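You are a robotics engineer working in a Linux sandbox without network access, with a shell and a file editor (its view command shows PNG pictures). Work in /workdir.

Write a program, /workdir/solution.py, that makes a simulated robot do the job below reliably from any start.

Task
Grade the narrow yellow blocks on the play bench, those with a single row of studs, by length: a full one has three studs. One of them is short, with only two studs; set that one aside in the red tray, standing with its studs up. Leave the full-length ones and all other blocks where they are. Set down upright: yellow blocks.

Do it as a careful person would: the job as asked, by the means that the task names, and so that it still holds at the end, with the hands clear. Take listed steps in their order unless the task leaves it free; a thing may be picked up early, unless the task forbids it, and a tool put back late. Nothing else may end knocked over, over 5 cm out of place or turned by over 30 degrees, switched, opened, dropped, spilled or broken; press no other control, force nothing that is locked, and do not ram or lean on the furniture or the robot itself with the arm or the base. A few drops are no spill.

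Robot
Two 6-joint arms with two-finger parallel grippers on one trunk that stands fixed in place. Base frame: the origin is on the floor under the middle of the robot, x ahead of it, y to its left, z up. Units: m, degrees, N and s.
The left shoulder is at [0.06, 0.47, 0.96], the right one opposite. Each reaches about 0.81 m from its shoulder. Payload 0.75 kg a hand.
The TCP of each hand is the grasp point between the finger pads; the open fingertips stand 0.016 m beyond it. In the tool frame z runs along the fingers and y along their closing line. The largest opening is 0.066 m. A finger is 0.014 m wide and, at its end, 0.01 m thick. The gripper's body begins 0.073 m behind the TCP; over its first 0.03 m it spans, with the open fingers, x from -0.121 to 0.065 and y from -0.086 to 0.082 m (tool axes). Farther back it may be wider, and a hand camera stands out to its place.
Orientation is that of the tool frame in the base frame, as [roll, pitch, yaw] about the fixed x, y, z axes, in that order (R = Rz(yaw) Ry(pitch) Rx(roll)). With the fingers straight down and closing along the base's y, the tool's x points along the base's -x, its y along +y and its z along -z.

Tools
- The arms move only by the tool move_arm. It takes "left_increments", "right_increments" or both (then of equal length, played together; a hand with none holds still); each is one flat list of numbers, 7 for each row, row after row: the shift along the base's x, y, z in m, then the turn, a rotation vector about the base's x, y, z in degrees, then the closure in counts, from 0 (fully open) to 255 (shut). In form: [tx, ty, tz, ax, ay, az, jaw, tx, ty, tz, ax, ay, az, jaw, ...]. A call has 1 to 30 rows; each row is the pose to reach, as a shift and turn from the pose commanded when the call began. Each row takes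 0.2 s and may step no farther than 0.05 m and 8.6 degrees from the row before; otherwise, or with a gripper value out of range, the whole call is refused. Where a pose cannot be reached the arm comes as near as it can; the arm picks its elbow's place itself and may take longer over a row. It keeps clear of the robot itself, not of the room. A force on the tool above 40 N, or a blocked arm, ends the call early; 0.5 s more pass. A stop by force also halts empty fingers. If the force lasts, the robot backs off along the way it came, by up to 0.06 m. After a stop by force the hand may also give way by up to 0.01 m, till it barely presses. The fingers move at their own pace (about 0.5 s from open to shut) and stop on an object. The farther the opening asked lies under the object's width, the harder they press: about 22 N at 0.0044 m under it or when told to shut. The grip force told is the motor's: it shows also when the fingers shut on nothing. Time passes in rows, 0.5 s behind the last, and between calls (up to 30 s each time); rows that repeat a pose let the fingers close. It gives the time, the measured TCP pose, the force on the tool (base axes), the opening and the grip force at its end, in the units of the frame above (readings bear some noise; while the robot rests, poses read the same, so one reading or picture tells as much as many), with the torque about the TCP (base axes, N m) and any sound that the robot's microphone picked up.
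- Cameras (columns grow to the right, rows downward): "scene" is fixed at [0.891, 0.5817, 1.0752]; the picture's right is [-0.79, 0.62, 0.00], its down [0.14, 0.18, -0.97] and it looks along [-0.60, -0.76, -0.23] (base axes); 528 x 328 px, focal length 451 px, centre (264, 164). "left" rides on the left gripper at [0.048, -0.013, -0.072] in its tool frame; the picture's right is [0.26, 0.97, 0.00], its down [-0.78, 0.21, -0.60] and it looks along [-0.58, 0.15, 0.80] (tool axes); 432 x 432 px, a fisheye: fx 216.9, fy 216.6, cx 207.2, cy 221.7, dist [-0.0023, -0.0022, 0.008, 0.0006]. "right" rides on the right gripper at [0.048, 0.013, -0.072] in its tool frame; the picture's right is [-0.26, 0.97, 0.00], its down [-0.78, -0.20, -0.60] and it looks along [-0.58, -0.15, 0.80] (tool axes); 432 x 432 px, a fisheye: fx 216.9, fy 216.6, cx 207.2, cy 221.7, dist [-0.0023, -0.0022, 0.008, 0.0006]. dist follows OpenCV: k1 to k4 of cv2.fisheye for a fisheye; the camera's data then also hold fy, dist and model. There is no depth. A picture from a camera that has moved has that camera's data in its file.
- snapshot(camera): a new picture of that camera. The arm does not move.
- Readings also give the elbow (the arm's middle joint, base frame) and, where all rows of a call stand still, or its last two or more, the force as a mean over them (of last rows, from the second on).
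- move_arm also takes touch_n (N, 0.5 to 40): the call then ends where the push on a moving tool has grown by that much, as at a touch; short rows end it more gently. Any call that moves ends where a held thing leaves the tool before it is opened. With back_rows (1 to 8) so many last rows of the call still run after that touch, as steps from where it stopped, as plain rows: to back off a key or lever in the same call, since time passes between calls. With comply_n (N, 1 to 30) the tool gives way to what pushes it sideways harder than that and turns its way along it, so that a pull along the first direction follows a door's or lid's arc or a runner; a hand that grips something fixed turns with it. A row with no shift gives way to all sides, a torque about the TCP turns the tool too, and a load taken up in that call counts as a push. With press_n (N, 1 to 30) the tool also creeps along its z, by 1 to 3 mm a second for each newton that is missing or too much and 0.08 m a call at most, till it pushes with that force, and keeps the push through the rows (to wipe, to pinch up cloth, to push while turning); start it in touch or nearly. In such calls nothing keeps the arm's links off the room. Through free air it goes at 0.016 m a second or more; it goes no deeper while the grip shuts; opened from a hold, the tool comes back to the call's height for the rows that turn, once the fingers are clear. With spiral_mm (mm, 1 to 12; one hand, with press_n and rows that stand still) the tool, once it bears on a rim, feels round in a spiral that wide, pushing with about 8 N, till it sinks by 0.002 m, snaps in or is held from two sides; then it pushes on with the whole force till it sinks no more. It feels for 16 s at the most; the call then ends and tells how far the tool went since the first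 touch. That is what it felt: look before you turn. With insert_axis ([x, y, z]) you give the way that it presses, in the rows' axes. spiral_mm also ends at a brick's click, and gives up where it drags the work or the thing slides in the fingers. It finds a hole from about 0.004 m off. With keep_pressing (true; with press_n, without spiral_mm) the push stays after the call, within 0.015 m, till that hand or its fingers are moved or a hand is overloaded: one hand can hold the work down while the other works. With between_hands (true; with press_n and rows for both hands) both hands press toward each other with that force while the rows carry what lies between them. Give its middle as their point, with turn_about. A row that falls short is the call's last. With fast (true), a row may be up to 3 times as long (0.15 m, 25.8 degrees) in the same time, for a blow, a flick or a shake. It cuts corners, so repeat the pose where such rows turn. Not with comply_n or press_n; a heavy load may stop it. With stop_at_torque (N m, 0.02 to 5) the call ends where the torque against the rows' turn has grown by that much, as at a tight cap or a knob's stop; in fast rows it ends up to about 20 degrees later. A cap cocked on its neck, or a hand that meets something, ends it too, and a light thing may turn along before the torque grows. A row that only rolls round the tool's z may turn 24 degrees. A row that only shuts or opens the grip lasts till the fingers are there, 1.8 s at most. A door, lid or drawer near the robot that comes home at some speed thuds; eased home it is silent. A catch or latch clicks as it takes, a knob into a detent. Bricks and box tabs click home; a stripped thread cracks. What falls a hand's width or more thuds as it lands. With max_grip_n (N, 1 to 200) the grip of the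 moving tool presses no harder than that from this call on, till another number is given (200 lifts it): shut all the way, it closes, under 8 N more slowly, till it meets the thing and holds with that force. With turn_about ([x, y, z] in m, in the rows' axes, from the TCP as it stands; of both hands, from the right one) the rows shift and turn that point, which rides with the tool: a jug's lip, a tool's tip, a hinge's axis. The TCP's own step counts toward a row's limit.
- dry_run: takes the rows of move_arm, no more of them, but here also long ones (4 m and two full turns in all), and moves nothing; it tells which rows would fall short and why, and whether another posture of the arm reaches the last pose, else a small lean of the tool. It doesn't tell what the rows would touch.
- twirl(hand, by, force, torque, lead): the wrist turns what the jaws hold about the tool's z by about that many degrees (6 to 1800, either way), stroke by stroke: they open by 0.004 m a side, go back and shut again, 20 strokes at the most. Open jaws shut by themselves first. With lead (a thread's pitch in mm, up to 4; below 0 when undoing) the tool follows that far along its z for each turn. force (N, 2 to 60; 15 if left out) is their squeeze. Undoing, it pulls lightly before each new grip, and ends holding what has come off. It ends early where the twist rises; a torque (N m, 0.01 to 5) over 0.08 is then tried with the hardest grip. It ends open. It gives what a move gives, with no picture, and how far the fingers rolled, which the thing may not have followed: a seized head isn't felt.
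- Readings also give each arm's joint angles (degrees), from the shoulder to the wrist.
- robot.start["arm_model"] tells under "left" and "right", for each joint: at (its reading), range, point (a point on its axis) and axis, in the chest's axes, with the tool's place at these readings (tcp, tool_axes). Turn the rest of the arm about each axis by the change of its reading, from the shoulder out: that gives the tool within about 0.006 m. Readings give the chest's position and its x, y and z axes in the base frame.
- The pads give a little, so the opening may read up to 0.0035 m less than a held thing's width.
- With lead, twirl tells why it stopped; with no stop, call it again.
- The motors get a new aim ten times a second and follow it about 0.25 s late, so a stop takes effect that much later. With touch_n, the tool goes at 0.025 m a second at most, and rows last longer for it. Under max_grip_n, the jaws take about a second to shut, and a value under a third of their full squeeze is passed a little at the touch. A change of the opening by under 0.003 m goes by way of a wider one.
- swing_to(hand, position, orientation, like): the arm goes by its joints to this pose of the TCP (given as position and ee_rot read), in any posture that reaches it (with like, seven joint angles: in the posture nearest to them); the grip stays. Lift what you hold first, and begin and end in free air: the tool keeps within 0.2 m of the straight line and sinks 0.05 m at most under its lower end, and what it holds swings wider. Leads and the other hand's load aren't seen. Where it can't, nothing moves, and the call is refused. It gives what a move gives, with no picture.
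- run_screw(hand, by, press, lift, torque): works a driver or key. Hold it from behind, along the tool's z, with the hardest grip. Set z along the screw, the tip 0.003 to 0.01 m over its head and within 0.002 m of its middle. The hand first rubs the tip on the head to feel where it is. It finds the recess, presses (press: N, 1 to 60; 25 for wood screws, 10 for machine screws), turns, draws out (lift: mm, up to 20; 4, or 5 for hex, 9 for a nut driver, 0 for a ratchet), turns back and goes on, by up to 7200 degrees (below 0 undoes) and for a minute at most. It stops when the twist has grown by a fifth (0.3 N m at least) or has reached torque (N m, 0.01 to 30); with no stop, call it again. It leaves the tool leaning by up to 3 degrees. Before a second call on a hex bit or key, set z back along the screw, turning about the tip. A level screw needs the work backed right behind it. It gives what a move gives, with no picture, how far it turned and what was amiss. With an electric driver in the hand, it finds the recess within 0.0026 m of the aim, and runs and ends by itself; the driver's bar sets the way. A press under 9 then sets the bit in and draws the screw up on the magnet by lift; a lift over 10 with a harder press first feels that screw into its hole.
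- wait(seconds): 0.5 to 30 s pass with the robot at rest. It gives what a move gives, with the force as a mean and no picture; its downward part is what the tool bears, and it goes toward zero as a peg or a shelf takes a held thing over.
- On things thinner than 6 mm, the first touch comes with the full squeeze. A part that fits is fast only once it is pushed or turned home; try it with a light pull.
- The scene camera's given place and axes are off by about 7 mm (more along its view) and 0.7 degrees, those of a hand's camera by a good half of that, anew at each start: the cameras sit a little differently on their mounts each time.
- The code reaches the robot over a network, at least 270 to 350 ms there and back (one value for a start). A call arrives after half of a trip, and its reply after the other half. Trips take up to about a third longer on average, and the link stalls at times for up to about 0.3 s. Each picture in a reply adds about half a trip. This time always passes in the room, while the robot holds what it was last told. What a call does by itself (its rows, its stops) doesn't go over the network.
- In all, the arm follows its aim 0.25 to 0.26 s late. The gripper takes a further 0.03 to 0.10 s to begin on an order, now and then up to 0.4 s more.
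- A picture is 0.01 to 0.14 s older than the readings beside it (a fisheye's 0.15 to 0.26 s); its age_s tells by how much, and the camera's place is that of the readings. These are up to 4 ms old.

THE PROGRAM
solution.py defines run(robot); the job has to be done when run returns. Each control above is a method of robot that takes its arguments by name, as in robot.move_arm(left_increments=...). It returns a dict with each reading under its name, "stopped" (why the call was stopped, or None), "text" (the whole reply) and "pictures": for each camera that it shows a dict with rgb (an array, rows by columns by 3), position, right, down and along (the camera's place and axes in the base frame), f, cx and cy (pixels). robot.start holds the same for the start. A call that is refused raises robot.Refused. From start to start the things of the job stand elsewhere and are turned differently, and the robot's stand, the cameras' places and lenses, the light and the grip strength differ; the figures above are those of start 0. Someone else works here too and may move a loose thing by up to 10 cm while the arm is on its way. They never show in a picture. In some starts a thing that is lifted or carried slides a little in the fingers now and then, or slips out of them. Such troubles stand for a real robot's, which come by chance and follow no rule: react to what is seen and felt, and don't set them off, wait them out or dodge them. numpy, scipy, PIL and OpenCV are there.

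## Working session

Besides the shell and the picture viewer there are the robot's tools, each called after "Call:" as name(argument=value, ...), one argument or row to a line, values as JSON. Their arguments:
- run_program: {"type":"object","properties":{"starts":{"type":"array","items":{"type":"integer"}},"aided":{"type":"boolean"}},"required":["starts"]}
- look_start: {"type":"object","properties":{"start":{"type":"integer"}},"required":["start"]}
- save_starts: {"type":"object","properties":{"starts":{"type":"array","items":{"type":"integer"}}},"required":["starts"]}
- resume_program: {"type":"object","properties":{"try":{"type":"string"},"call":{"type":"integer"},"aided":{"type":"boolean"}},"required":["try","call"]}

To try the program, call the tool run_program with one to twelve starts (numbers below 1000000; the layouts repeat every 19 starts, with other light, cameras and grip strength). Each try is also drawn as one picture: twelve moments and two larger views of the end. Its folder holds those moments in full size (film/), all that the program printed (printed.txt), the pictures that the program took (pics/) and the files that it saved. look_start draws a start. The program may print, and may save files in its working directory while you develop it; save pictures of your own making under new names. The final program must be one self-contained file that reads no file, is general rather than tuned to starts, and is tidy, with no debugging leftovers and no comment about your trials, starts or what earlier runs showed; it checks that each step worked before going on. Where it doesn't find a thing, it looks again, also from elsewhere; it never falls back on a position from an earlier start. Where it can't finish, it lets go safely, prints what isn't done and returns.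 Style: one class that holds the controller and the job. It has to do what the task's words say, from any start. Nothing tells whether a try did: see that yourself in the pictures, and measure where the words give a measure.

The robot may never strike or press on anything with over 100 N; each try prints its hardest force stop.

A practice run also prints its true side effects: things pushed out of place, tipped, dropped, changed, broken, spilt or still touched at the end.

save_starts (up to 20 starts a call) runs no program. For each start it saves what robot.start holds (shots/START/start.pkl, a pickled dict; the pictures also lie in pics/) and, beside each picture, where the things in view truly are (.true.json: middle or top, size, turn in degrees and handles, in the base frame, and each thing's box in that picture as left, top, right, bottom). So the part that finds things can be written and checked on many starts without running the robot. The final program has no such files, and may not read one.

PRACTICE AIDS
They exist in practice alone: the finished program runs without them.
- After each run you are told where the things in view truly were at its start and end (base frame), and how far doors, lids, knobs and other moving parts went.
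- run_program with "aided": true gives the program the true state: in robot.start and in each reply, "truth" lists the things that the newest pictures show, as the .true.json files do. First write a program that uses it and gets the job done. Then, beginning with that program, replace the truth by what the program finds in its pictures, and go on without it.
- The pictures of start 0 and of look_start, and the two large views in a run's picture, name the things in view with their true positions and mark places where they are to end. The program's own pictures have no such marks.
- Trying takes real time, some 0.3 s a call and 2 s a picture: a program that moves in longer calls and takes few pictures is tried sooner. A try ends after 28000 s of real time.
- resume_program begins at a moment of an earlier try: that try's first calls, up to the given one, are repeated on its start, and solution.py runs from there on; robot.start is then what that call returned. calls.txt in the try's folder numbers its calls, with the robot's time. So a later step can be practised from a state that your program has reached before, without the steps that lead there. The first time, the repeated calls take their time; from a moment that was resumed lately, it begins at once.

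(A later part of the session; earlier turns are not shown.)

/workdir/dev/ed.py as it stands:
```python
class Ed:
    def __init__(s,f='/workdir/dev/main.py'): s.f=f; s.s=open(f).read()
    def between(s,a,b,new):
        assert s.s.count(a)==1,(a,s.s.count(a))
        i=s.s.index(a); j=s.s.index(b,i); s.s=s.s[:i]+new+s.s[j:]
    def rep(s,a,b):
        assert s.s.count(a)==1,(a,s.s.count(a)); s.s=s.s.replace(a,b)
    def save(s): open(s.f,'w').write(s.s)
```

View /workdir/dev/v.png

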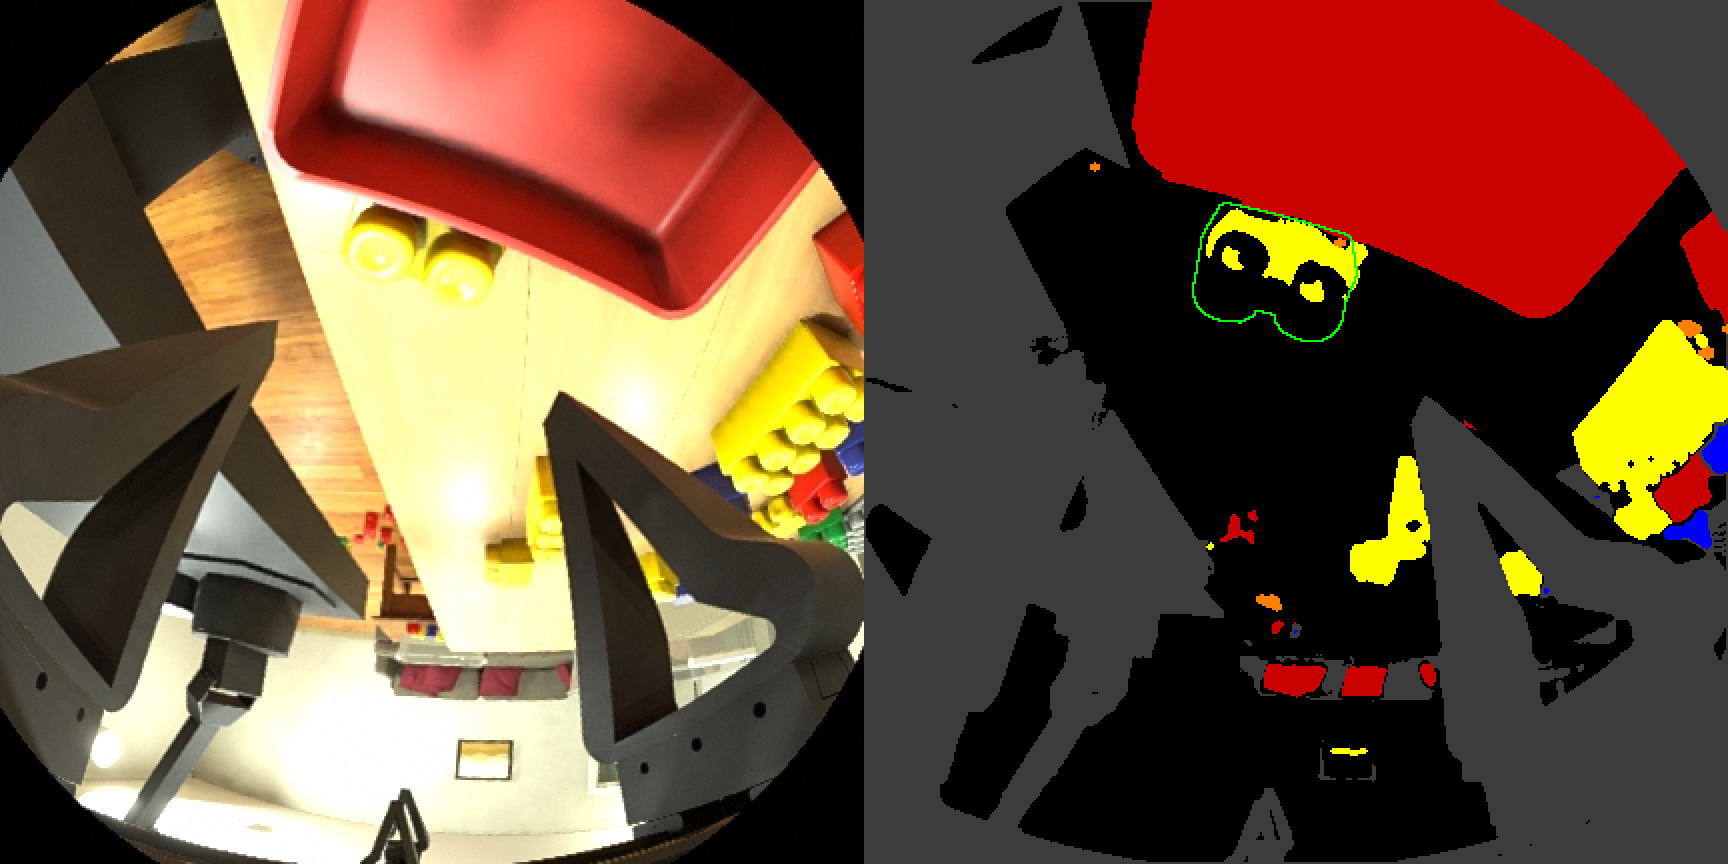

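```bash
cd /workdir; cp dev/main.py dev/main_v4.py; (cat dev/main.py dev/hook.py dev/stage_hook.py; echo "SEED=0; KINDS=['wall']; GAPS=[.005,.009,.013]; RESTART=True") > solution.py
```

```text
(no output)
```

Call:
run_program(
  starts=[9,10,15,18],
  aided=true,
)

```text
start 9: the program ran to its end; ended at 372 s after 144 calls; force stops 0; side effects: none; picture: runs/013_start9/film.png
truly, at the start (base frame, m): two-stud block middle [0.346, -0.14, 0.789], turned 170.0 degrees; tray red top [0.319, 0.072, 0.764], turned -102.0 degrees; sorting tray middle [0.319, 0.072, 0.785], turned -102.0 degrees; three-stud block middle [0.405, -0.29, 0.789], turned -90.0 degrees; square block middle [0.591, -0.024, 0.789], turned -42.0 degrees; sorting tray middle [0.605, 0.19, 0.785], turned -91.0 degrees; eight-stud block middle [0.585, -0.157, 0.789], turned -102.0 degrees
truly, at the end (base frame, m): two-stud block middle [0.32, 0.07, 0.793], turned 120.0 degrees; tray red top [0.319, 0.072, 0.764], turned -102.0 degrees; three-stud block middle [0.376, -0.46, 0.776], turned -90.0 degrees; three-stud block middle [0.405, -0.29, 0.789], turned -90.0 degrees; square block middle [0.582, -0.516, 0.789], turned -42.0 degrees; two-stud block middle [0.593, -0.395, 0.776], turned -92.0 degrees; square block middle [0.577, -0.291, 0.789], turned -53.0 degrees; eight-stud block middle [0.583, -0.64, 0.789], turned -47.0 degrees
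truly, parts that move: left bench drawer slides from 0 (shut) to 360 (open) mm: 0 at the start, 0 to 0 on the way, 0 at the end
STAGED wall block [0.271, -0.039, 0.789] yaw 176.0 tilt 0 true gap 3
Done: the short yellow block stands upright in the red tray.
calls 144 looks 11 clock 372.1 picks ['False', 'True', 'True', 'True'] lowers ['True', 'True'] stops 0

start 10: the program ran to its end; ended at 363 s after 138 calls; force stops 0; side effects: none; picture: runs/013_start10/film.png
truly, at the start (base frame, m): two-stud block middle [0.453, -0.063, 0.789], turned 84.0 degrees; tray red top [0.377, 0.106, 0.764], turned 73.0 degrees; three-stud block middle [0.455, -0.29, 0.789], turned -90.0 degrees; sorting tray middle [0.377, 0.106, 0.785], turned 73.0 degrees; eight-stud block middle [0.635, -0.157, 0.789], turned -102.0 degrees; square block middle [0.641, -0.024, 0.789], turned -42.0 degrees; square block middle [0.627, -0.291, 0.789], turned -53.0 degrees; sorting tray middle [0.655, 0.19, 0.785], turned -91.0 degrees; three-stud block middle [0.75, -0.162, 0.789], turned -127.0 degrees; three-stud block middle [0.426, -0.46, 0.776], turned -90.0 degrees; square block middle [0.749, -0.032, 0.789], turned -70.0 degrees; two-stud block middle [0.643, -0.395, 0.776], turned -92.0 degrees; two-stud block middle [0.747, -0.264, 0.789], turned -90.0 degrees
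truly, at the end (base frame, m): two-stud block middle [0.376, 0.094, 0.793], turned 73.0 degrees; tray red top [0.377, 0.106, 0.764], turned 73.0 degrees; three-stud block middle [0.426, -0.46, 0.776], turned -90.0 degrees; three-stud block middle [0.455, -0.29, 0.789], turned -90.0 degrees; square block middle [0.632, -0.516, 0.789], turned -42.0 degrees
truly, parts that move: left bench drawer slides from 0 (shut) to 360 (open) mm: 0 at the start, 0 to 0 on the way, 0 at the end
STAGED wall block [0.361, -0.009, 0.789] yaw 163.0 tilt 0 true gap 3
Done: the short yellow block stands upright in the red tray.
calls 138 looks 10 clock 362.7 picks ['False', 'True', 'True', 'True'] lowers ['True', 'True'] stops 0

start 15: the program ran to its end; ended at 754 s after 257 calls; force stops 0; side effects: none; picture: runs/013_start15/film.png
truly, at the start (base frame, m): two-stud block middle [0.435, -0.141, 0.789], turned -10.0 degrees; tray red top [0.373, 0.024, 0.764], turned -42.0 degrees; three-stud block middle [0.405, -0.34, 0.789], turned -90.0 degrees; square block middle [0.577, -0.341, 0.789], turned -53.0 degrees; eight-stud block middle [0.585, -0.207, 0.789], turned -102.0 degrees; sorting tray middle [0.373, 0.024, 0.785], turned -42.0 degrees; three-stud block middle [0.376, -0.51, 0.776], turned -90.0 degrees; two-stud block middle [0.593, -0.445, 0.776], turned -92.0 degrees; two-stud block middle [0.697, -0.314, 0.789], turned -90.0 degrees; square block middle [0.591, -0.074, 0.789], turned -42.0 degrees; three-stud block middle [0.7, -0.212, 0.789], turned -127.0 degrees; square block middle [0.582, -0.566, 0.789], turned -42.0 degrees; three-stud block middle [0.699, -0.425, 0.776], turned -118.0 degrees; square block middle [0.699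, -0.082, 0.789], turned -70.0 degrees; eight-stud block middle [0.703, -0.564, 0.789], turned -46.0 degrees; sorting tray middle [0.605, 0.14, 0.785], turned -91.0 degrees
truly, at the end (base frame, m): two-stud block middle [0.383, 0.02, 0.793], turned -134.0 degrees; tray red top [0.384, 0.022, 0.764], turned -42.0 degrees; three-stud block middle [0.376, -0.51, 0.776], turned -90.0 degrees; three-stud block middle [0.405, -0.34, 0.789], turned -90.0 degrees; square block middle [0.577, -0.341, 0.789], turned -53.0 degrees; square block middle [0.582, -0.566, 0.789], turned -42.0 degrees; two-stud block middle [0.593, -0.445, 0.776], turned -92.0 degrees
STAGED wall block [0.475, -0.034, 0.789] yaw -123.0 tilt 0 true gap 2
Done: the short yellow block stands upright in the red tray.
calls 257 looks 35 clock 753.4 picks ['True', 'False', 'False', 'False', 'False', 'True', 'True'] lowers ['True', 'True'] stops 0

start 18: the program ran to its end; ended at 305 s after 120 calls; force stops 0; side effects: none; picture: runs/013_start18/film.png
truly, at the start (base frame, m): two-stud block middle [0.462, -0.18, 0.789], turned -66.0 degrees; tray red top [0.391, -0.001, 0.764], turned -26.0 degrees; three-stud block middle [0.405, -0.34, 0.789], turned -90.0 degrees; sorting tray middle [0.391, -0.001, 0.785], turned -26.0 degrees; square block middle [0.577, -0.341, 0.789], turned -53.0 degrees; three-stud block middle [0.376, -0.51, 0.776], turned -90.0 degrees; eight-stud block middle [0.585, -0.207, 0.789], turned -102.0 degrees; two-stud block middle [0.593, -0.445, 0.776], turned -92.0 degrees; square block middle [0.591, -0.074, 0.789], turned -42.0 degrees; sorting tray middle [0.605, 0.14, 0.785], turned -91.0 degrees; two-stud block middle [0.697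, -0.314, 0.789], turned -90.0 degrees; square block middle [0.582, -0.566, 0.789], turned -42.0 degrees; three-stud block middle [0.7, -0.212, 0.789], turned -127.0 degrees; three-stud block middle [0.699, -0.425, 0.776], turned -118.0 degrees; square block middle [0.699, -0.082, 0.789], turned -70.0 degrees; eight-stud block middle [0.703, -0.564, 0.789], turned -46.0 degrees
truly, at the end (base frame, m): two-stud block middle [0.387, 0.001, 0.793], turned 148.0 degrees; tray red top [0.391, -0.001, 0.764], turned -26.0 degrees; three-stud block middle [0.376, -0.51, 0.776], turned -90.0 degrees; three-stud block middle [0.405, -0.34, 0.789], turned -90.0 degrees; square block middle [0.577, -0.341, 0.789], turned -53.0 degrees; two-stud block middle [0.593, -0.445, 0.776], turned -92.0 degrees; square block middle [0.582, -0.566, 0.789], turned -42.0 degrees
STAGED wall block [0.322, -0.082, 0.789] yaw 152.0 tilt 0 true gap 8
Done: the short yellow block stands upright in the red tray.
calls 120 looks 9 clock 305.1 picks ['True', 'True', 'True'] lowers ['True', 'True'] stops 0
```

```bash
cd /workdir; grep -v '^study\|add_hint\|   #\|spot_tray' runs/013_start15/trace.txt | cut -c1-190 | sed -n '/RESTART/,$p'; echo; echo =====9; grep -v '^study\|add_hint\|spot_tray' runs/013_start9/trace.txt | cut -c1-170 | head -50
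```

```text
RESTART
spot_block none (5.3s)
spot_block none 
spot_block none (8.8s)
spot_block none (3.1s)
spot_block upright [474 -44 762] yaw 56 c12 o0.96 f0.99 b1.00 s45 lean[-1.1 -1.3] ERR[-1 -10] -1 tilt 0 (1.8s)
search == True (16.9s)
choose_grasp hand=right needs=block cost=30.8[0 0 59] [474 -44 821] tilt 15 roll 3 yaw -33 gap 13 (3.5s)
spot_block upright [476 -46 760] yaw 57 c26 o0.96 f0.97 b0.58 s62 lean[0.7 -1.4] ERR[1 -12] -0 tilt 0 
choose_grasp hand=right needs=block cost=39.4[0 0 59] [476 -46 819] tilt 8 roll 5 yaw -33 gap 8 (3.0s)
spot_block upright [478 -42 760] yaw 55 c23 o0.97 f0.98 b0.62 s77 lean[1.3 -1.8] ERR[3 -8] -2 tilt 0 (2.4s)
choose_grasp hand=right needs=block cost=37.7[0 0 59] [478 -42 819] tilt 8 roll 7 yaw -35 gap 9 (2.9s)
choose_way_out == [ 0.01164686 -0.04346666  0.        ] 
reach_round == True 
grip == False 
spot_block upright [476 -42 763] yaw 57 c8 o0.97 f1.00 b0.71 s57 lean[-1.6 -0.9] ERR[0 -8] -0 tilt 0 (2.1s)
search == True (3.4s)
choose_grasp hand=right needs=block cost=46.8[25 0 29] [490 -21 792] tilt 38 roll -0 yaw 57 gap 5 (3.8s)
unmoved_block used 
spot_block upright [478 -39 760] yaw 57 c90 o0.74 f0.98 b0.91 s69 lean[-0.9 -0.4] ERR[2 -5] -0 tilt 0 (2.4s)
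choose_grasp hand=right needs=block cost=49.5[18 0 37] [488 -24 797] tilt 38 roll -0 yaw 57 gap 5 (3.2s)
spot_block upright [479 -40 759] yaw 56 c15 o0.98 f1.00 b0.84 s105 lean[-0.6 -1.4] ERR[3 -6] -1 tilt 0 (1.9s)
choose_grasp hand=right needs=block cost=57.8[0 0 59] [479 -40 818] tilt -9 roll -7 yaw 147 gap 6 (3.8s)
spot_block upright [474 -40 760] yaw 56 c18 o0.96 f0.99 b1.00 s51 lean[-0.2 0.7] ERR[-2 -6] -1 tilt 0 (1.6s)
choose_grasp hand=right needs=block cost=75.5[18 0 29] [484 -25 789] tilt -38 roll -0 yaw -124 gap 6 (3.3s)
spot_block upright [475 -43 760] yaw 56 c15 o0.97 f1.00 b1.00 s64 lean[-1.4 1.7] ERR[-1 -9] -1 tilt 0 
choose_grasp hand=right needs=block cost=41.0[25 0 29] [489 -22 789] tilt -37 roll -0 yaw -124 gap 6 (2.8s)
spot_block upright [476 -41 756] yaw 56 c23 o0.97 f1.00 b1.00 s75 lean[0.5 0.9] ERR[0 -7] -1 tilt 0 (2.5s)
choose_grasp hand=right needs=block cost=34.4[25 0 29] [490 -20 785] tilt -38 roll -0 yaw -124 gap 6 (4.4s)
choose_way_out == None 
reach_round == True 
grip == False 
spot_block upright [476 -41 763] yaw 48 c5 o0.98 f1.00 b0.61 s56 lean[-1.5 -0.0] ERR[1 -8] 0 tilt 0 
search == True (1.7s)
choose_grasp hand=left needs=block cost=50.3[0 0 59] [476 -41 822] tilt 25 roll -0 yaw -42 gap 8 (2.7s)
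spot_block upright [477 -30 760] yaw 52 c6 o0.98 f0.99 b0.48 s66 lean[1.4 -0.9] ERR[2 3] 4 tilt 0 
choose_grasp hand=right needs=block cost=45.6[0 0 27] [477 -30 787] tilt 15 roll 0 yaw 52 gap 5 (2.7s)
spot_block upright [477 -41 762] yaw 47 c9 o0.98 f1.00 b0.62 s70 lean[-1.4 -0.4] ERR[2 -8] -1 tilt 0 
choose_grasp hand=right needs=block cost=78.0[0 0 59] [477 -41 821] tilt 8 roll 8 yaw -41 gap 8 (2.7s)
spot_block upright [477 -45 762] yaw 48 c4 o0.96 f0.98 b0.53 s59 lean[-0.2 -0.1] ERR[2 -12] -0 tilt 0 
choose_grasp hand=right needs=block cost=81.4[0 0 59] [477 -45 821] tilt 15 roll 7 yaw -40 gap 5 (2.8s)
spot_block upright [478 -43 759] yaw 46 c14 o0.96 f0.98 b0.54 s77 lean[0.7 0.4] ERR[3 -10] -2 tilt 0 
choose_grasp hand=right needs=block cost=107.1[0 0 27] [478 -43 786] tilt 7 roll 0 yaw 46 gap 5 (3.0s)
spot_block upright [477 -41 763] yaw 48 c6 o0.98 f1.00 b0.60 s65 lean[-0.8 -0.5] ERR[2 -8] -0 tilt 0 
choose_grasp hand=right needs=block cost=12.3[0 0 27] [477 -41 790] tilt 8 roll -0 yaw 48 gap 8 (2.7s)
spot_block upright [476 -40 762] yaw 47 c9 o0.99 f1.00 b0.60 s86 lean[-0.1 0.6] ERR[1 -7] -1 tilt 0 
choose_grasp hand=right needs=block cost=6.8[0 0 27] [476 -40 789] tilt 8 roll -0 yaw 47 gap 9 (2.9s)
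reach_round == True 
grip == False 
spot_block upright [479 -46 763] yaw 49 c6 o0.98 f1.00 b0.62 s57 lean[-0.8 0.1] ERR[0 -10] -1 tilt 0 
search == True (1.8s)
choose_grasp hand=right needs=block cost=54.3[0 0 59] [479 -46 822] tilt 15 roll 6 yaw -39 gap 8 (3.7s)
spot_block upright [481 -49 760] yaw 49 c7 o0.96 f0.99 b0.54 s59 lean[0.7 -0.1] ERR[2 -13] -1 tilt 0 (2.1s)
choose_grasp hand=right needs=block cost=53.1[0 0 59] [481 -49 819] tilt 15 roll 6 yaw -39 gap 8 (3.2s)
spot_block upright [481 -46 760] yaw 48 c22 o0.96 f0.98 b0.55 s80 lean[1.3 0.2] ERR[2 -10] -2 tilt 0 (2.3s)
choose_grasp hand=right needs=block cost=52.8[18 0 29] [494 -32 789] tilt 23 roll -0 yaw 48 gap 5 (4.2s)
spot_block upright [482 -44 760] yaw 49 c18 o0.98 f0.99 b0.64 s69 lean[-0.8 -0.7] ERR[3 -8] -1 tilt 0 (1.9s)
choose_grasp hand=right needs=block cost=25.4[18 0 29] [494 -31 789] tilt 23 roll 0 yaw 49 gap 6 (3.7s)
spot_block upright [481 -43 760] yaw 49 c13 o0.98 f0.99 b0.63 s98 lean[-0.4 0.2] ERR[2 -7] -1 tilt 0 (2.3s)
choose_grasp hand=right needs=block cost=14.8[18 0 29] [493 -30 789] tilt 23 roll -0 yaw 49 gap 7 (3.3s)
reach_round == True 
grip == False 
spot_block upright [483 -47 763] yaw 51 c5 o0.98 f1.00 b0.63 s56 lean[-0.6 0.2] ERR[1 -9] -0 tilt 0 
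search == True (1.9s)
choose_grasp hand=right needs=block cost=54.0[0 0 59] [483 -47 822] tilt -8 roll -7 yaw 142 gap 5 (2.9s)
spot_block upright [480 -46 762] yaw 50 c19 o0.96 f0.99 b1.00 s49 lean[-0.7 0.2] ERR[-2 -8] -1 tilt 0 
choose_grasp hand=right needs=block cost=44.7[0 0 44] [480 -46 806] tilt 30 roll 0 yaw 50 gap 5 (2.8s)
unmoved_block used 
spot_block upright [485 -48 760] yaw 50 c64 o0.79 f0.99 b0.64 s63 lean[-2.2 0.3] ERR[3 -10] -1 tilt 0 (4.4s)
choose_grasp hand=right needs=block cost=67.2[0 0 59] [485 -48 819] tilt -1 roll -10 yaw 140 gap 6 (3.5s)
spot_block upright [480 -46 766] yaw 50 c19 o0.97 f1.00 b1.00 s57 lean[-1.0 0.5] ERR[-2 -8] -1 tilt 0 
choose_grasp hand=right needs=block cost=98.2[0 0 59] [480 -46 825] tilt 23 roll 7 yaw -37 gap 6 (3.0s)
spot_block upright [484 -50 762] yaw 49 c8 o0.97 f0.99 b0.52 s64 lean[-0.1 0.7] ERR[2 -12] -2 tilt 0 (1.8s)
choose_grasp hand=right needs=block cost=68.6[0 0 59] [484 -50 821] tilt 23 roll 7 yaw -38 gap 8 (3.8s)
spot_block upright [485 -49 758] yaw 49 c7 o0.98 f0.99 b0.55 s82 lean[-0.3 0.6] ERR[3 -11] -2 tilt 0 (2.3s)
choose_grasp hand=right needs=block cost=67.0[0 0 59] [485 -49 817] tilt 23 roll 7 yaw -38 gap 9 (3.9s)
choose_way_out == [-1.10218212e-17 -6.00000000e-02  0.00000000e+00] 
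reach_round == True 
grip == True 
move FAILED to [485 -112 830] 
spot_block upright [481 -106 766] yaw 51 c9 o0.97 f1.00 b1.00 s55 lean[-1.4 1.1] ERR[-2 -6] -1 tilt 0 (2.1s)
search == True (3.4s)
choose_grasp hand=right needs=block cost=1.3[0 0 27] [481 -106 793] tilt 15 roll -0 yaw 51 gap 14 (4.4s)
spot_block upright [484 -108 761] yaw 50 c16 o0.97 f1.00 b1.00 s63 lean[-1.8 -0.1] ERR[1 -8] -2 tilt 0 (2.0s)
choose_grasp hand=right needs=block cost=0.7[0 0 27] [484 -108 788] tilt 15 roll -0 yaw 50 gap 17 (5.1s)
spot_block upright [485 -106 760] yaw 50 c16 o0.98 f1.00 b1.00 s89 lean[-0.4 -0.6] ERR[2 -6] -2 tilt 0 (2.1s)
choose_grasp hand=right needs=block cost=0.8[0 0 27] [485 -106 787] tilt 15 roll -0 yaw 50 gap 16 (4.3s)
reach_round == True 
grip == True 
choose_stand hand=right rest=upright needs=tray cost=0.2 [389 15 797] tilt 15 roll 0 yaw 45 gap 34 (2.4s)
choose_stand hand=right rest=upright needs=tray cost=0.1 [385 12 797] tilt 15 roll -0 yaw 45 gap 28 (2.5s)
choose_stand hand=right rest=upright needs=tray cost=0.1 [386 12 796] tilt 15 roll -0 yaw 45 gap 27 (2.3s)
lower == True 
spot_block upright [383 9 769] yaw 45 c10 o0.97 f1.00 b1.00 s56 lean[-1.4 0.9] ERR[0 -11] -1 tilt 0 (1.9s)
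search == True (3.4s)

=====9
spot_block none (4.9s)
spot_block none (2.8s)
   #1 mv l rows 13 t=13.5 [279 450 1066] cmd [-55 327 30] F [11.1 -1.6 3.8] w 0.0659  
   #2 mv r rows 9 t=16.1 [361 -152 908] cmd [97 -37 -176] F [1.3 2.2 6.6] w 0.0662  
spot_block upright [344 -141 762] yaw 170 c9 o0.97 f1.00 b1.00 s58 lean[-2.2 -0.4] ERR[-2 -1] -0 tilt 0 (1.5s)
search == True (2.8s)
choose_grasp hand=right needs=block cost=0.3[0 0 59] [344 -141 821] tilt -7 roll 0 yaw 80 gap 62 (5.4s)
   #4 mv r rows 7 t=26.9 [348 -130 919] cmd [-12 27 15] F [-11.1 -14.6 -3.2] w 0.0662  
spot_block upright [345 -142 762] yaw 170 c7 o0.97 f1.00 b1.00 s52 lean[-1.1 -1.2] ERR[-1 -2] -0 tilt 0 
choose_grasp hand=right needs=block cost=0.1[0 0 59] [345 -142 821] tilt -7 roll 0 yaw 80 gap 62 (5.4s)
   #6 mv r rows 6 t=37.2 [343 -141 877] cmd [-5 -16 -46] F [1.2 2.5 5.6] w 0.0662  
spot_block upright [344 -142 762] yaw 169 c14 o0.97 f1.00 b1.00 s67 lean[-0.8 0.7] ERR[-2 -2] -1 tilt 0 (2.1s)
choose_grasp hand=right needs=block cost=0.2[0 0 59] [344 -142 821] tilt -7 roll -0 yaw 79 gap 62 (4.8s)
   #8 mv r rows 2 t=46.8 [344 -142 868] cmd [-0 -0 -8] F [2.0 4.3 6.0] w 0.0662  
   #9 mv r rows 2 t=48.0 [345 -143 861] cmd [-1 0 -8] F [2.7 2.8 6.1] w 0.0662  
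   #10 mv r rows 2 t=49.2 [343 -142 853] cmd [-2 1 -8] F [2.0 3.2 6.1] w 0.0662  
   #11 mv r rows 2 t=50.4 [344 -143 844] cmd [2 -1 -8] F [2.8 3.1 4.6] w 0.0662  
   #12 mv r rows 2 t=51.6 [343 -142 836] cmd [-1 1 -8] F [1.7 2.0 5.6] w 0.0662  
   #13 mv r rows 2 t=52.8 [345 -140 834] cmd [1 -1 -8] F [3.4 5.0 14.5] w 0.0659  
   #14 mv r rows 2 t=54.0 [345 -140 834] cmd [-1 -2 -8] F [1.0 3.1 22.5] w 0.0653  
   #15 mv r rows 1 t=55.0 [344 -142 834] cmd [0 0 12] F [-1.0 0.0 9.5] w 0.0662  
   #16 mv r rows 5 t=56.9 [343 -143 844] cmd [4 6 31] F [1.3 2.3 -7.9] w 0.0662  
   #17 mv r rows 2 t=58.1 [344 -142 849] cmd [-1 -1 2] F [11.2 13.7 -4.0] w 0.0662  
   #18 mv r rows 4 t=59.7 [342 -143 843] cmd [-5 -2 -19] F [6.3 5.0 3.4] w 0.0662  
   #19 mv r rows 2 t=60.9 [341 -141 838] cmd [-2 2 -9] F [-0.4 -1.2 4.5] w 0.0662  
   #20 mv r rows 2 t=62.1 [341 -140 835] cmd [1 -1 -8] F [-3.2 -2.9 11.1] w 0.0661  
   #21 mv r rows 2 t=63.4 [342 -139 834] cmd [0 -2 -8] F [-1.8 -0.7 20.2] w 0.0656  
   #22 mv r rows 1 t=64.4 [342 -142 835] cmd [0 0 13] F [-4.0 -4.5 5.3] w 0.0659  
   #23 mv r rows 5 t=66.2 [340 -143 846] cmd [4 6 31] F [-0.4 -2.0 -9.7] w 0.0659  
   #24 mv r rows 2 t=67.4 [342 -141 850] cmd [-1 -2 1] F [12.6 14.5 -3.9] w 0.0659  
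   #25 mv r rows 4 t=69.0 [346 -142 846] cmd [6 -1 -18] F [-7.7 -9.1 3.1] w 0.0659  
   #26 mv r rows 2 t=70.2 [347 -142 838] cmd [2 -0 -7] F [-11.7 -12.3 1.4] w 0.0659  
   #27 mv r rows 3 t=71.6 [348 -142 834] cmd [-4 -4 -11] F [3.1 6.4 15.0] w 0.0658  
   #28 mv r rows 2 t=72.9 [348 -141 834] cmd [-2 -0 -8] F [-3.2 -4.3 18.4] w 0.0655  
   #29 mv r rows 1 t=73.9 [347 -144 835] cmd [0 0 12] F [-5.0 -6.6 6.2] w 0.0662  
reach_round == False 
grip == False 
   #30 mv r rows 5 t=75.7 [346 -144 873] cmd [4 5 60] F [-1.1 -0.9 -8.2] w 0.0662  
   #31 mv r rows 7 t=77.9 [344 -140 914] cmd [-5 -1 35] F [12.4 15.5 0.3] w 0.0662  
spot_block upright [400 -136 761] yaw 169 c7 o0.98 f1.00 b1.00 s54 lean[0.7 -1.1] ERR[2 -0] -1 tilt 0 
search == True (1.6s)
choose_grasp hand=right needs=block cost=0.2[0 0 59] [400 -136 820] tilt 7 roll -0 yaw 79 gap 57 (6.2s)
   #33 mv r rows 7 t=88.3 [397 -148 920] cmd [56 -7 -4] F [-12.4 -10.6 -0.2] w 0.0662  
spot_block upright [398 -139 764] yaw 169 c9 o0.98 f1.00 b1.00 s58 lean[-1.7 0.4] ERR[0 -3] -1 tilt 0 (1.6s)
choose_grasp hand=right needs=block cost=0.2[0 0 59] [398 -139 823] tilt 7 roll -0 yaw 79 gap 58 (7.2s)
   #35 mv r rows 6 t=100.9 [399 -142 879] cmd [-3 6 -47] F [2.4 1.1 5.9] w 0.0662  
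spot_block upright [398 -138 762] yaw 169 c10 o0.98 f1.00 b1.00 s73 lean[-0.8 0.9] ERR[-0 -2] -1 tilt 0 
choose_grasp hand=right needs=block cost=0.1[0 0 59] [398 -138 821] tilt 7 roll 0 yaw 79 gap 58 (6.9s)
   #37 mv r rows 2 t=111.9 [398 -138 870] cmd [-1 3 -8] F [2.1 2.2 6.1] w 0.0662  
   #38 mv r rows 2 t=113.1 [397 -138 862] cmd [0 -1 -8] F [-1.1 -1.2 4.0] w 0.0662  
```

```bash
cd /workdir; grep -v '^study\|add_hint\|spot_tray' runs/013_start15/trace.txt | cut -c1-150 | sed -n '/RESTART/,$p' | grep -B12 '^grip'
```

```text
choose_grasp hand=right needs=block cost=37.7[0 0 59] [478 -42 819] tilt 8 roll 7 yaw -35 gap 9 (2.9s)
choose_way_out == [ 0.01164686 -0.04346666  0.        ] 
   #70 mv r rows 2 t=238.2 [478 -43 865] cmd [4 5 -4] F [-18.4 -19.4 -0.3] w 0.0660  
   #71 mv r rows 2 t=239.4 [478 -42 857] cmd [-1 2 -8] F [-19.2 -21.8 -1.4] w 0.0660  
   #72 mv r rows 3 t=240.8 [478 -44 850] cmd [-2 -3 -12] F [3.9 4.3 5.0] w 0.0660  
   #73 mv r rows 3 t=242.2 [478 -43 842] cmd [1 4 -4] F [-17.9 -22.2 0.6] w 0.0660  
   #74 mv r rows 2 t=243.5 [478 -41 836] cmd [1 -2 -9] F [3.4 4.5 5.2] w 0.0660  
   #75 mv r rows 2 t=244.7 [477 -43 827] cmd [-0 -3 -9] F [3.8 4.3 5.2] w 0.0660  
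   #76 mv r rows 2 t=245.9 [478 -42 818] cmd [3 2 -5] F [-20.3 -21.6 -0.4] w 0.0660  
reach_round == True 
   #77 mv r rows 4 t=247.8 [478 -42 818] cmd [0 0 0] F [-0.1 0.9 3.8] w 0.0634  
   #78 mv r rows 4 t=249.4 [479 -42 818] cmd [0 0 0] F [1.0 1.4 3.3] w 0.0661  
grip == False 
--
   #96 mv r rows 2 t=329.1 [489 -20 831] cmd [0 2 -5] F [-7.8 -6.9 3.8] w 0.0460  
   #97 mv r rows 3 t=330.5 [489 -20 823] cmd [1 -3 -11] F [3.3 1.9 4.5] w 0.0460  
   #98 mv r rows 3 t=331.9 [489 -22 814] cmd [-1 -2 -10] F [3.0 4.1 4.7] w 0.0460  
   #99 mv r rows 2 t=333.2 [490 -21 806] cmd [3 6 -3] F [-12.2 -11.2 5.3] w 0.0460  
   #100 mv r rows 2 t=334.4 [491 -20 798] cmd [-1 -0 -9] F [-8.6 -7.5 5.3] w 0.0460  
   #101 mv r rows 3 t=335.8 [490 -20 791] cmd [-3 -3 -11] F [3.1 4.1 5.4] w 0.0460  
   #102 mv r rows 2 t=337.1 [491 -20 788] cmd [2 -1 -5] F [1.9 1.1 6.3] w 0.0460  
   #103 mv r rows 2 t=338.5 [491 -20 788] cmd [1 1 -1] F [-6.3 -5.3 8.5] w 0.0460  
   #104 mv r rows 2 t=339.7 [488 -23 780] cmd [-4 -2 -7] F [4.8 3.5 5.7] w 0.0461  
reach_round == True 
   #105 mv r rows 4 t=346.1 [488 -22 780] cmd [0 0 0] F [-0.5 -2.2 6.7] w 0.0379  
   #106 mv r rows 4 t=347.8 [488 -22 780] cmd [0 0 0] F [-1.4 -2.3 0.4] w 0.0451  right hand out of reach, approached as far as the arm can: row 1 (ro
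grip == False 
--
   #131 mv r rows 4 t=436.0 [478 -40 848] cmd [0 0 0] F [-1.7 -2.0 -4.7] w 0.0497  
   #132 mv r rows 4 t=437.6 [476 -40 840] cmd [-5 -3 -27] F [0.2 -0.1 4.0] w 0.0497  
   #133 mv r rows 3 t=439.0 [475 -41 832] cmd [3 2 -4] F [-18.1 -19.1 0.7] w 0.0497  
   #134 mv r rows 2 t=440.3 [476 -39 824] cmd [1 3 -8] F [-17.3 -19.9 2.2] w 0.0497  
   #135 mv r rows 3 t=441.7 [475 -40 816] cmd [-3 -3 -12] F [5.1 5.0 4.5] w 0.0497  
   #136 mv r rows 3 t=443.1 [476 -39 808] cmd [4 2 -4] F [-20.4 -21.1 0.5] w 0.0497  
   #137 mv r rows 3 t=444.5 [475 -39 800] cmd [-2 -3 -12] F [5.0 5.2 6.1] w 0.0497  
   #138 mv r rows 2 t=445.8 [477 -39 792] cmd [5 2 -4] F [-18.9 -17.4 3.3] w 0.0497  
   #139 mv r rows 2 t=447.0 [475 -41 785] cmd [-4 -3 -7] F [6.8 7.8 2.5] w 0.0497  
reach_round == True 
   #140 mv r rows 4 t=453.4 [475 -40 785] cmd [0 0 0] F [4.7 3.6 4.8] w 0.0383  
   #141 mv r rows 4 t=455.2 [476 -42 785] cmd [0 0 0] F [-13.1 -14.3 2.3] w 0.0492  
grip == False 
--
   #158 mv r rows 4 t=517.9 [495 -29 845] cmd [0 0 0] F [-10.6 -11.4 0.8] w 0.0472  
   #159 mv r rows 3 t=519.3 [493 -31 838] cmd [-5 -2 -12] F [4.2 4.3 7.3] w 0.0472  
   #160 mv r rows 2 t=520.5 [492 -30 830] cmd [-0 1 -8] F [3.9 3.5 4.2] w 0.0472  
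   #161 mv r rows 2 t=521.8 [492 -30 821] cmd [2 -1 -8] F [2.8 2.8 5.3] w 0.0472  
   #162 mv r rows 2 t=523.0 [492 -29 813] cmd [1 0 -8] F [3.2 3.2 5.4] w 0.0472  
   #163 mv r rows 2 t=524.2 [493 -30 806] cmd [-1 -0 -8] F [4.5 2.8 4.5] w 0.0472  
   #164 mv r rows 2 t=525.5 [492 -31 796] cmd [1 3 -5] F [-15.5 -15.7 3.9] w 0.0472  
   #165 mv r rows 3 t=526.9 [493 -29 791] cmd [-2 -1 -10] F [3.0 3.4 4.4] w 0.0472  
   #166 mv r rows 2 t=528.1 [492 -29 788] cmd [3 1 2] F [-17.0 -15.7 3.4] w 0.0472  
reach_round == True 
   #167 mv r rows 4 t=534.5 [492 -28 790] cmd [0 0 0] F [-4.6 -4.3 4.5] w 0.0372  
   #168 mv r rows 4 t=536.6 [492 -28 790] cmd [0 0 0] F [-3.0 -3.0 -0.6] w 0.0470  
grip == False 
--
   #192 mv r rows 2 t=620.5 [485 -49 834] cmd [-1 -2 -9] F [-16.9 -20.7 0.7] w 0.0660  
   #193 mv r rows 3 t=621.9 [485 -50 827] cmd [-1 -3 -11] F [4.9 6.9 5.3] w 0.0660  
   #194 mv r rows 2 t=623.1 [486 -48 821] cmd [1 2 -7] F [3.0 5.2 5.4] w 0.0660  
   #195 mv r rows 2 t=624.4 [486 -49 820] cmd [1 -0 -1] F [-12.0 -13.2 5.1] w 0.0659  
   #196 mv r rows 2 t=625.6 [486 -49 820] cmd [-1 -0 -3] F [-16.7 -19.6 5.4] w 0.0659  
   #197 mv r rows 2 t=626.8 [486 -49 820] cmd [-3 -2 -7] F [-12.8 -13.8 10.1] w 0.0659  
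   #198 mv r rows 2 t=628.1 [486 -49 820] cmd [-0 -0 -2] F [2.4 5.0 14.1] w 0.0658  
   #199 mv r rows 2 t=629.3 [486 -49 820] cmd [-1 -0 -2] F [11.7 17.5 16.8] w 0.0663  
   #200 mv r rows 2 t=630.5 [487 -49 820] cmd [1 1 2] F [-7.8 -9.6 14.0] w 0.0663  
   #201 mv r rows 1 t=631.5 [485 -51 820] cmd [0 0 11] F [-17.6 -20.5 5.1] w 0.0663  
reach_round == True 
   #202 mv r rows 4 t=633.4 [485 -52 820] cmd [0 0 0] F [-13.3 -18.6 5.0] w 0.0605  
grip == True 
--
spot_block upright [485 -106 760] yaw 50 c16 o0.98 f1.00 b1.00 s89 lean[-0.4 -0.6] ERR[2 -6] -2 tilt 0 (2.1s)
choose_grasp hand=right needs=block cost=0.8[0 0 27] [485 -106 787] tilt 15 roll -0 yaw 50 gap 16 (4.3s)
   #225 mv r rows 4 t=692.4 [485 -106 844] cmd [0 0 0] F [-9.0 -5.4 0.9] w 0.0559  
   #226 mv r rows 2 t=693.6 [483 -107 835] cmd [-1 -0 -8] F [-12.3 -9.9 1.9] w 0.0559  
   #227 mv r rows 2 t=694.8 [486 -105 829] cmd [2 2 -8] F [-3.6 -2.6 4.5] w 0.0559  
   #228 mv r rows 3 t=696.2 [482 -107 819] cmd [-5 -4 -12] F [4.3 3.7 5.1] w 0.0559  
   #229 mv r rows 2 t=697.5 [485 -106 810] cmd [6 5 -4] F [-14.3 -11.7 3.1] w 0.0559  
   #230 mv r rows 3 t=698.9 [485 -106 804] cmd [-4 -2 -12] F [4.3 2.6 4.5] w 0.0559  
   #231 mv r rows 2 t=700.1 [484 -106 795] cmd [0 -1 -8] F [2.3 3.3 5.6] w 0.0559  
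   #232 mv r rows 2 t=701.4 [484 -106 786] cmd [4 3 -4] F [-5.3 -4.2 3.1] w 0.0559  
reach_round == True 
   #233 mv r rows 4 t=703.2 [485 -105 787] cmd [0 0 0] F [-14.5 -11.7 3.0] w 0.0323  
grip == True 
```

```bash
cd /workdir; python - <<'E'
import sys; sys.path.insert(0,'dev')
from ed import Ed
e=Ed(); e.rep("- target.grasp.width < 0.002:","- target.grasp.width < 0.003:"); e.save()
E
(cat dev/main.py dev/hook.py dev/stage_hook.py; echo "SEED=0; KINDS=['dropbench','droptray']; GAPS=[.005,.009,.013]; RESTART=True") > solution.py
```

```text
(no output)
```

Call:
run_program(
  starts=[0,2,5,10,13,16],
  aided=true,
)

```text
start 0: the program ran to its end; ended at 416 s after 73 calls; force stops 0; side effects: block yellowx2 tipped; block yellowx2 was dropped, not set down; picture: runs/014_start0/film.png
truly, at the start (base frame, m): two-stud block middle [0.53, -0.188, 0.789], turned -113.0 degrees; tray red top [0.562, 0.138, 0.764], turned 165.0 degrees; sorting tray middle [0.562, 0.138, 0.785], turned 165.0 degrees; three-stud block middle [0.605, -0.34, 0.789], turned -90.0 degrees
truly, at the end (base frame, m): two-stud block middle [0.591, 0.179, 0.793], turned 156.0 degrees; tray red top [0.562, 0.137, 0.764], turned 165.0 degrees; three-stud block middle [0.576, -0.51, 0.776], turned -90.0 degrees; three-stud block middle [0.605, -0.34, 0.789], turned -90.0 degrees
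truly, parts that move: middle bench drawer slides from 0 (shut) to 360 (open) mm: 0 at the start, 0 to 0 on the way, 0 at the end; left bench drawer slides from 0 (shut) to 360 (open) mm: 0 at the start, 0 to 0 on the way, 0 at the end
STAGED droptray block [0.591, 0.179, 0.793] yaw 156.0 tilt 180
Not done: the short yellow block does not stand in the red tray; no safe way to take the block on was found.
calls 73 looks 15 clock 415.6 picks ['True'] lowers [] stops 0

start 2: the program ran to its end; ended at 196 s after 66 calls; force stops 0; side effects: none; picture: runs/014_start2/film.png
truly, at the start (base frame, m): two-stud block middle [0.573, -0.26, 0.789], turned 78.0 degrees; tray red top [0.433, 0.063, 0.764], turned -170.0 degrees; sorting tray middle [0.433, 0.063, 0.785], turned -170.0 degrees; three-stud block middle [0.476, -0.61, 0.776], turned -90.0 degrees
truly, at the end (base frame, m): two-stud block middle [0.429, 0.064, 0.793], turned -149.0 degrees; tray red top [0.433, 0.063, 0.764], turned -170.0 degrees; three-stud block middle [0.505, -0.44, 0.789], turned -90.0 degrees; three-stud block middle [0.476, -0.61, 0.776], turned -90.0 degrees
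truly, parts that move: middle bench drawer slides from 0 (shut) to 360 (open) mm: 0 at the start, 0 to 0 on the way, 0 at the end; left bench drawer slides from 0 (shut) to 360 (open) mm: 0 at the start, 0 to 0 on the way, 0 at the end
STAGED dropbench block [0.59, -0.258, 0.789] yaw 112.0 tilt 0
Done: the short yellow block stands upright in the red tray.
calls 66 looks 6 clock 196.3 picks ['True', 'True'] lowers ['True'] stops 0

start 5: the program did not end by itself; ended at 227 s after 41 calls; force stops 0; side effects: block yellowx2 tipped; block yellowx2 was dropped, not set down; picture: runs/014_start5/film.png
truly, at the start (base frame, m): two-stud block middle [0.47, -0.125, 0.789], turned -75.0 degrees; tray red top [0.427, 0.182, 0.764], turned 49.0 degrees; sorting tray middle [0.427, 0.182, 0.785], turned 49.0 degrees; three-stud block middle [0.455, -0.29, 0.789], turned -90.0 degrees; sorting tray middle [0.655, 0.19, 0.785], turned -91.0 degrees; square block middle [0.641, -0.024, 0.789], turned -42.0 degrees; left bench drawer middle [0.523, 0.145, 0.632], slid to 0.0 (shut 0.0, open 0.36)
truly, at the end (base frame, m): two-stud block middle [0.419, 0.23, 0.793], turned -94.0 degrees; tray red top [0.427, 0.183, 0.764], turned 49.0 degrees; sorting tray middle [0.427, 0.183, 0.785], turned 49.0 degrees; sorting tray middle [0.655, 0.19, 0.785], turned -91.0 degrees; left bench drawer middle [0.523, 0.145, 0.632], slid to 0.0 (shut 0.0, open 0.36); three-stud block middle [0.426, -0.46, 0.776], turned -90.0 degrees; square block middle [0.641, -0.024, 0.789], turned -42.0 degrees; three-stud block middle [0.455, -0.29, 0.789], turned -90.0 degrees; square block middle [0.749, -0.032, 0.789], turned -70.0 degrees; sorting tray middle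 [0.835, 0.19, 0.785], turned -89.0 degrees; eight-stud block middle [0.635, -0.157, 0.789], turned -102.0 degrees; square block middle [0.632, -0.516, 0.789], turned -42.0 degrees
truly, parts that move: left bench drawer slides from 0 (shut) to 360 (open) mm: 0 at the start, 0 to 0 on the way, 0 at the end; middle bench drawer slides from 0 (shut) to 360 (open) mm: 0 at the start, 0 to 0 on the way, 0 at the end
STAGED droptray block [0.419, 0.23, 0.793] yaw -94.0 tilt 180

start 10: the program ran to its end; ended at 816 s after 180 calls; force stops 0; side effects: none; picture: runs/014_start10/film.png
truly, at the start (base frame, m): two-stud block middle [0.453, -0.063, 0.789], turned 84.0 degrees; tray red top [0.377, 0.106, 0.764], turned 73.0 degrees; three-stud block middle [0.455, -0.29, 0.789], turned -90.0 degrees; sorting tray middle [0.377, 0.106, 0.785], turned 73.0 degrees; eight-stud block middle [0.635, -0.157, 0.789], turned -102.0 degrees; square block middle [0.641, -0.024, 0.789], turned -42.0 degrees; square block middle [0.627, -0.291, 0.789], turned -53.0 degrees; sorting tray middle [0.655, 0.19, 0.785], turned -91.0 degrees; three-stud block middle [0.75, -0.162, 0.789], turned -127.0 degrees; three-stud block middle [0.426, -0.46, 0.776], turned -90.0 degrees; square block middle [0.749, -0.032, 0.789], turned -70.0 degrees; two-stud block middle [0.643, -0.395, 0.776], turned -92.0 degrees; two-stud block middle [0.747, -0.264, 0.789], turned -90.0 degrees
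truly, at the end (base frame, m): two-stud block middle [0.379, 0.105, 0.793], turned 73.0 degrees; tray red top [0.377, 0.106, 0.764], turned 73.0 degrees; three-stud block middle [0.426, -0.46, 0.776], turned -90.0 degrees; three-stud block middle [0.455, -0.29, 0.789], turned -90.0 degrees; square block middle [0.632, -0.516, 0.789], turned -42.0 degrees
truly, parts that move: middle bench drawer slides from 0 (shut) to 360 (open) mm: 0 at the start, 0 to 0 on the way, 0 at the end
STAGED dropbench block [0.463, -0.207, 0.789] yaw -89.0 tilt 180
Done: the short yellow block stands upright in the red tray.
calls 180 looks 22 clock 816.3 picks ['True', 'True', 'True', 'True', 'True'] lowers ['True', 'True', 'True', 'True'] stops 0

start 13: the program did not end by itself; ended at 100 s after 26 calls; force stops 0; side effects: block yellowx2 tipped; block yellowx2 was dropped, not set down; picture: runs/014_start13/film.png
truly, at the start (base frame, m): two-stud block middle [0.363, -0.105, 0.789], turned 120.0 degrees; tray red top [0.429, 0.135, 0.764], turned -63.0 degrees; sorting tray middle [0.429, 0.135, 0.785], turned -63.0 degrees; three-stud block middle [0.455, -0.34, 0.789], turned -90.0 degrees; square block middle [0.641, -0.074, 0.789], turned -42.0 degrees; eight-stud block middle [0.635, -0.207, 0.789], turned -102.0 degrees; square block middle [0.627, -0.341, 0.789], turned -53.0 degrees
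truly, at the end (base frame, m): two-stud block middle [0.533, -0.224, 0.776], turned -18.0 degrees; tray red top [0.429, 0.135, 0.764], turned -63.0 degrees; eight-stud block middle [0.635, -0.207, 0.789], turned -102.0 degrees; three-stud block middle [0.455, -0.34, 0.789], turned -90.0 degrees; square block middle [0.627, -0.341, 0.789], turned -53.0 degrees; square block middle [0.641, -0.074, 0.789], turned -42.0 degrees; three-stud block middle [0.75, -0.212, 0.789], turned -127.0 degrees; two-stud block middle [0.747, -0.315, 0.789], turned -90.0 degrees; square block middle [0.749, -0.082, 0.789], turned -70.0 degrees; two-stud block middle [0.643, -0.445, 0.776], turned -92.0 degrees; three-stud block middle [0.749, -0.425, 0.776], turned -118.0 degrees; eight-stud block middle [0.863, -0.2, 0.789], turned -63.0 degrees; three-stud block middle [0.426, -0.51, 0.776], turned -90.0 degrees; one-stud block middle [0.863, -0.089, 0.789], turned -92.0 degrees; square block middle [0.632, -0.566, 0.789], turned -42.0 degrees; sorting tray middle [0.429, 0.135, 0.785], turned -63.0 degrees
truly, parts that move: left bench drawer slides from 0 (shut) to 360 (open) mm: 0 at the start, 0 to 0 on the way, 0 at the end; middle bench drawer slides from 0 (shut) to 360 (open) mm: 0 at the start, 0 to 0 on the way, 0 at the end
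STAGED dropbench block [0.533, -0.224, 0.776] yaw -18.0 tilt 90

start 16: the program ran to its end; ended at 235 s after 69 calls; force stops 0; side effects: none; picture: runs/014_start16/film.png
truly, at the start (base frame, m): two-stud block middle [0.432, -0.108, 0.789], turned -61.0 degrees; tray red top [0.386, 0.146, 0.764], turned 142.0 degrees; sorting tray middle [0.386, 0.146, 0.785], turned 142.0 degrees; three-stud block middle [0.455, -0.29, 0.789], turned -90.0 degrees; sorting tray middle [0.655, 0.19, 0.785], turned -91.0 degrees
truly, at the end (base frame, m): two-stud block middle [0.38, 0.13, 0.793], turned 58.0 degrees; tray red top [0.386, 0.146, 0.764], turned 142.0 degrees; three-stud block middle [0.426, -0.46, 0.776], turned -90.0 degrees; three-stud block middle [0.455, -0.29, 0.789], turned -90.0 degrees; sorting tray middle [0.386, 0.146, 0.785], turned 142.0 degrees; square block middle [0.632, -0.516, 0.789], turned -42.0 degrees
truly, parts that move: left bench drawer slides from 0 (shut) to 360 (open) mm: 0 at the start, 0 to 0 on the way, 0 at the end; middle bench drawer slides from 0 (shut) to 360 (open) mm: 0 at the start, 0 to 0 on the way, 0 at the end
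STAGED dropbench block [0.469, -0.193, 0.789] yaw -70.0 tilt 0
Done: the short yellow block stands upright in the red tray.
calls 69 looks 6 clock 235.3 picks ['True', 'True'] lowers ['True'] stops 0
```

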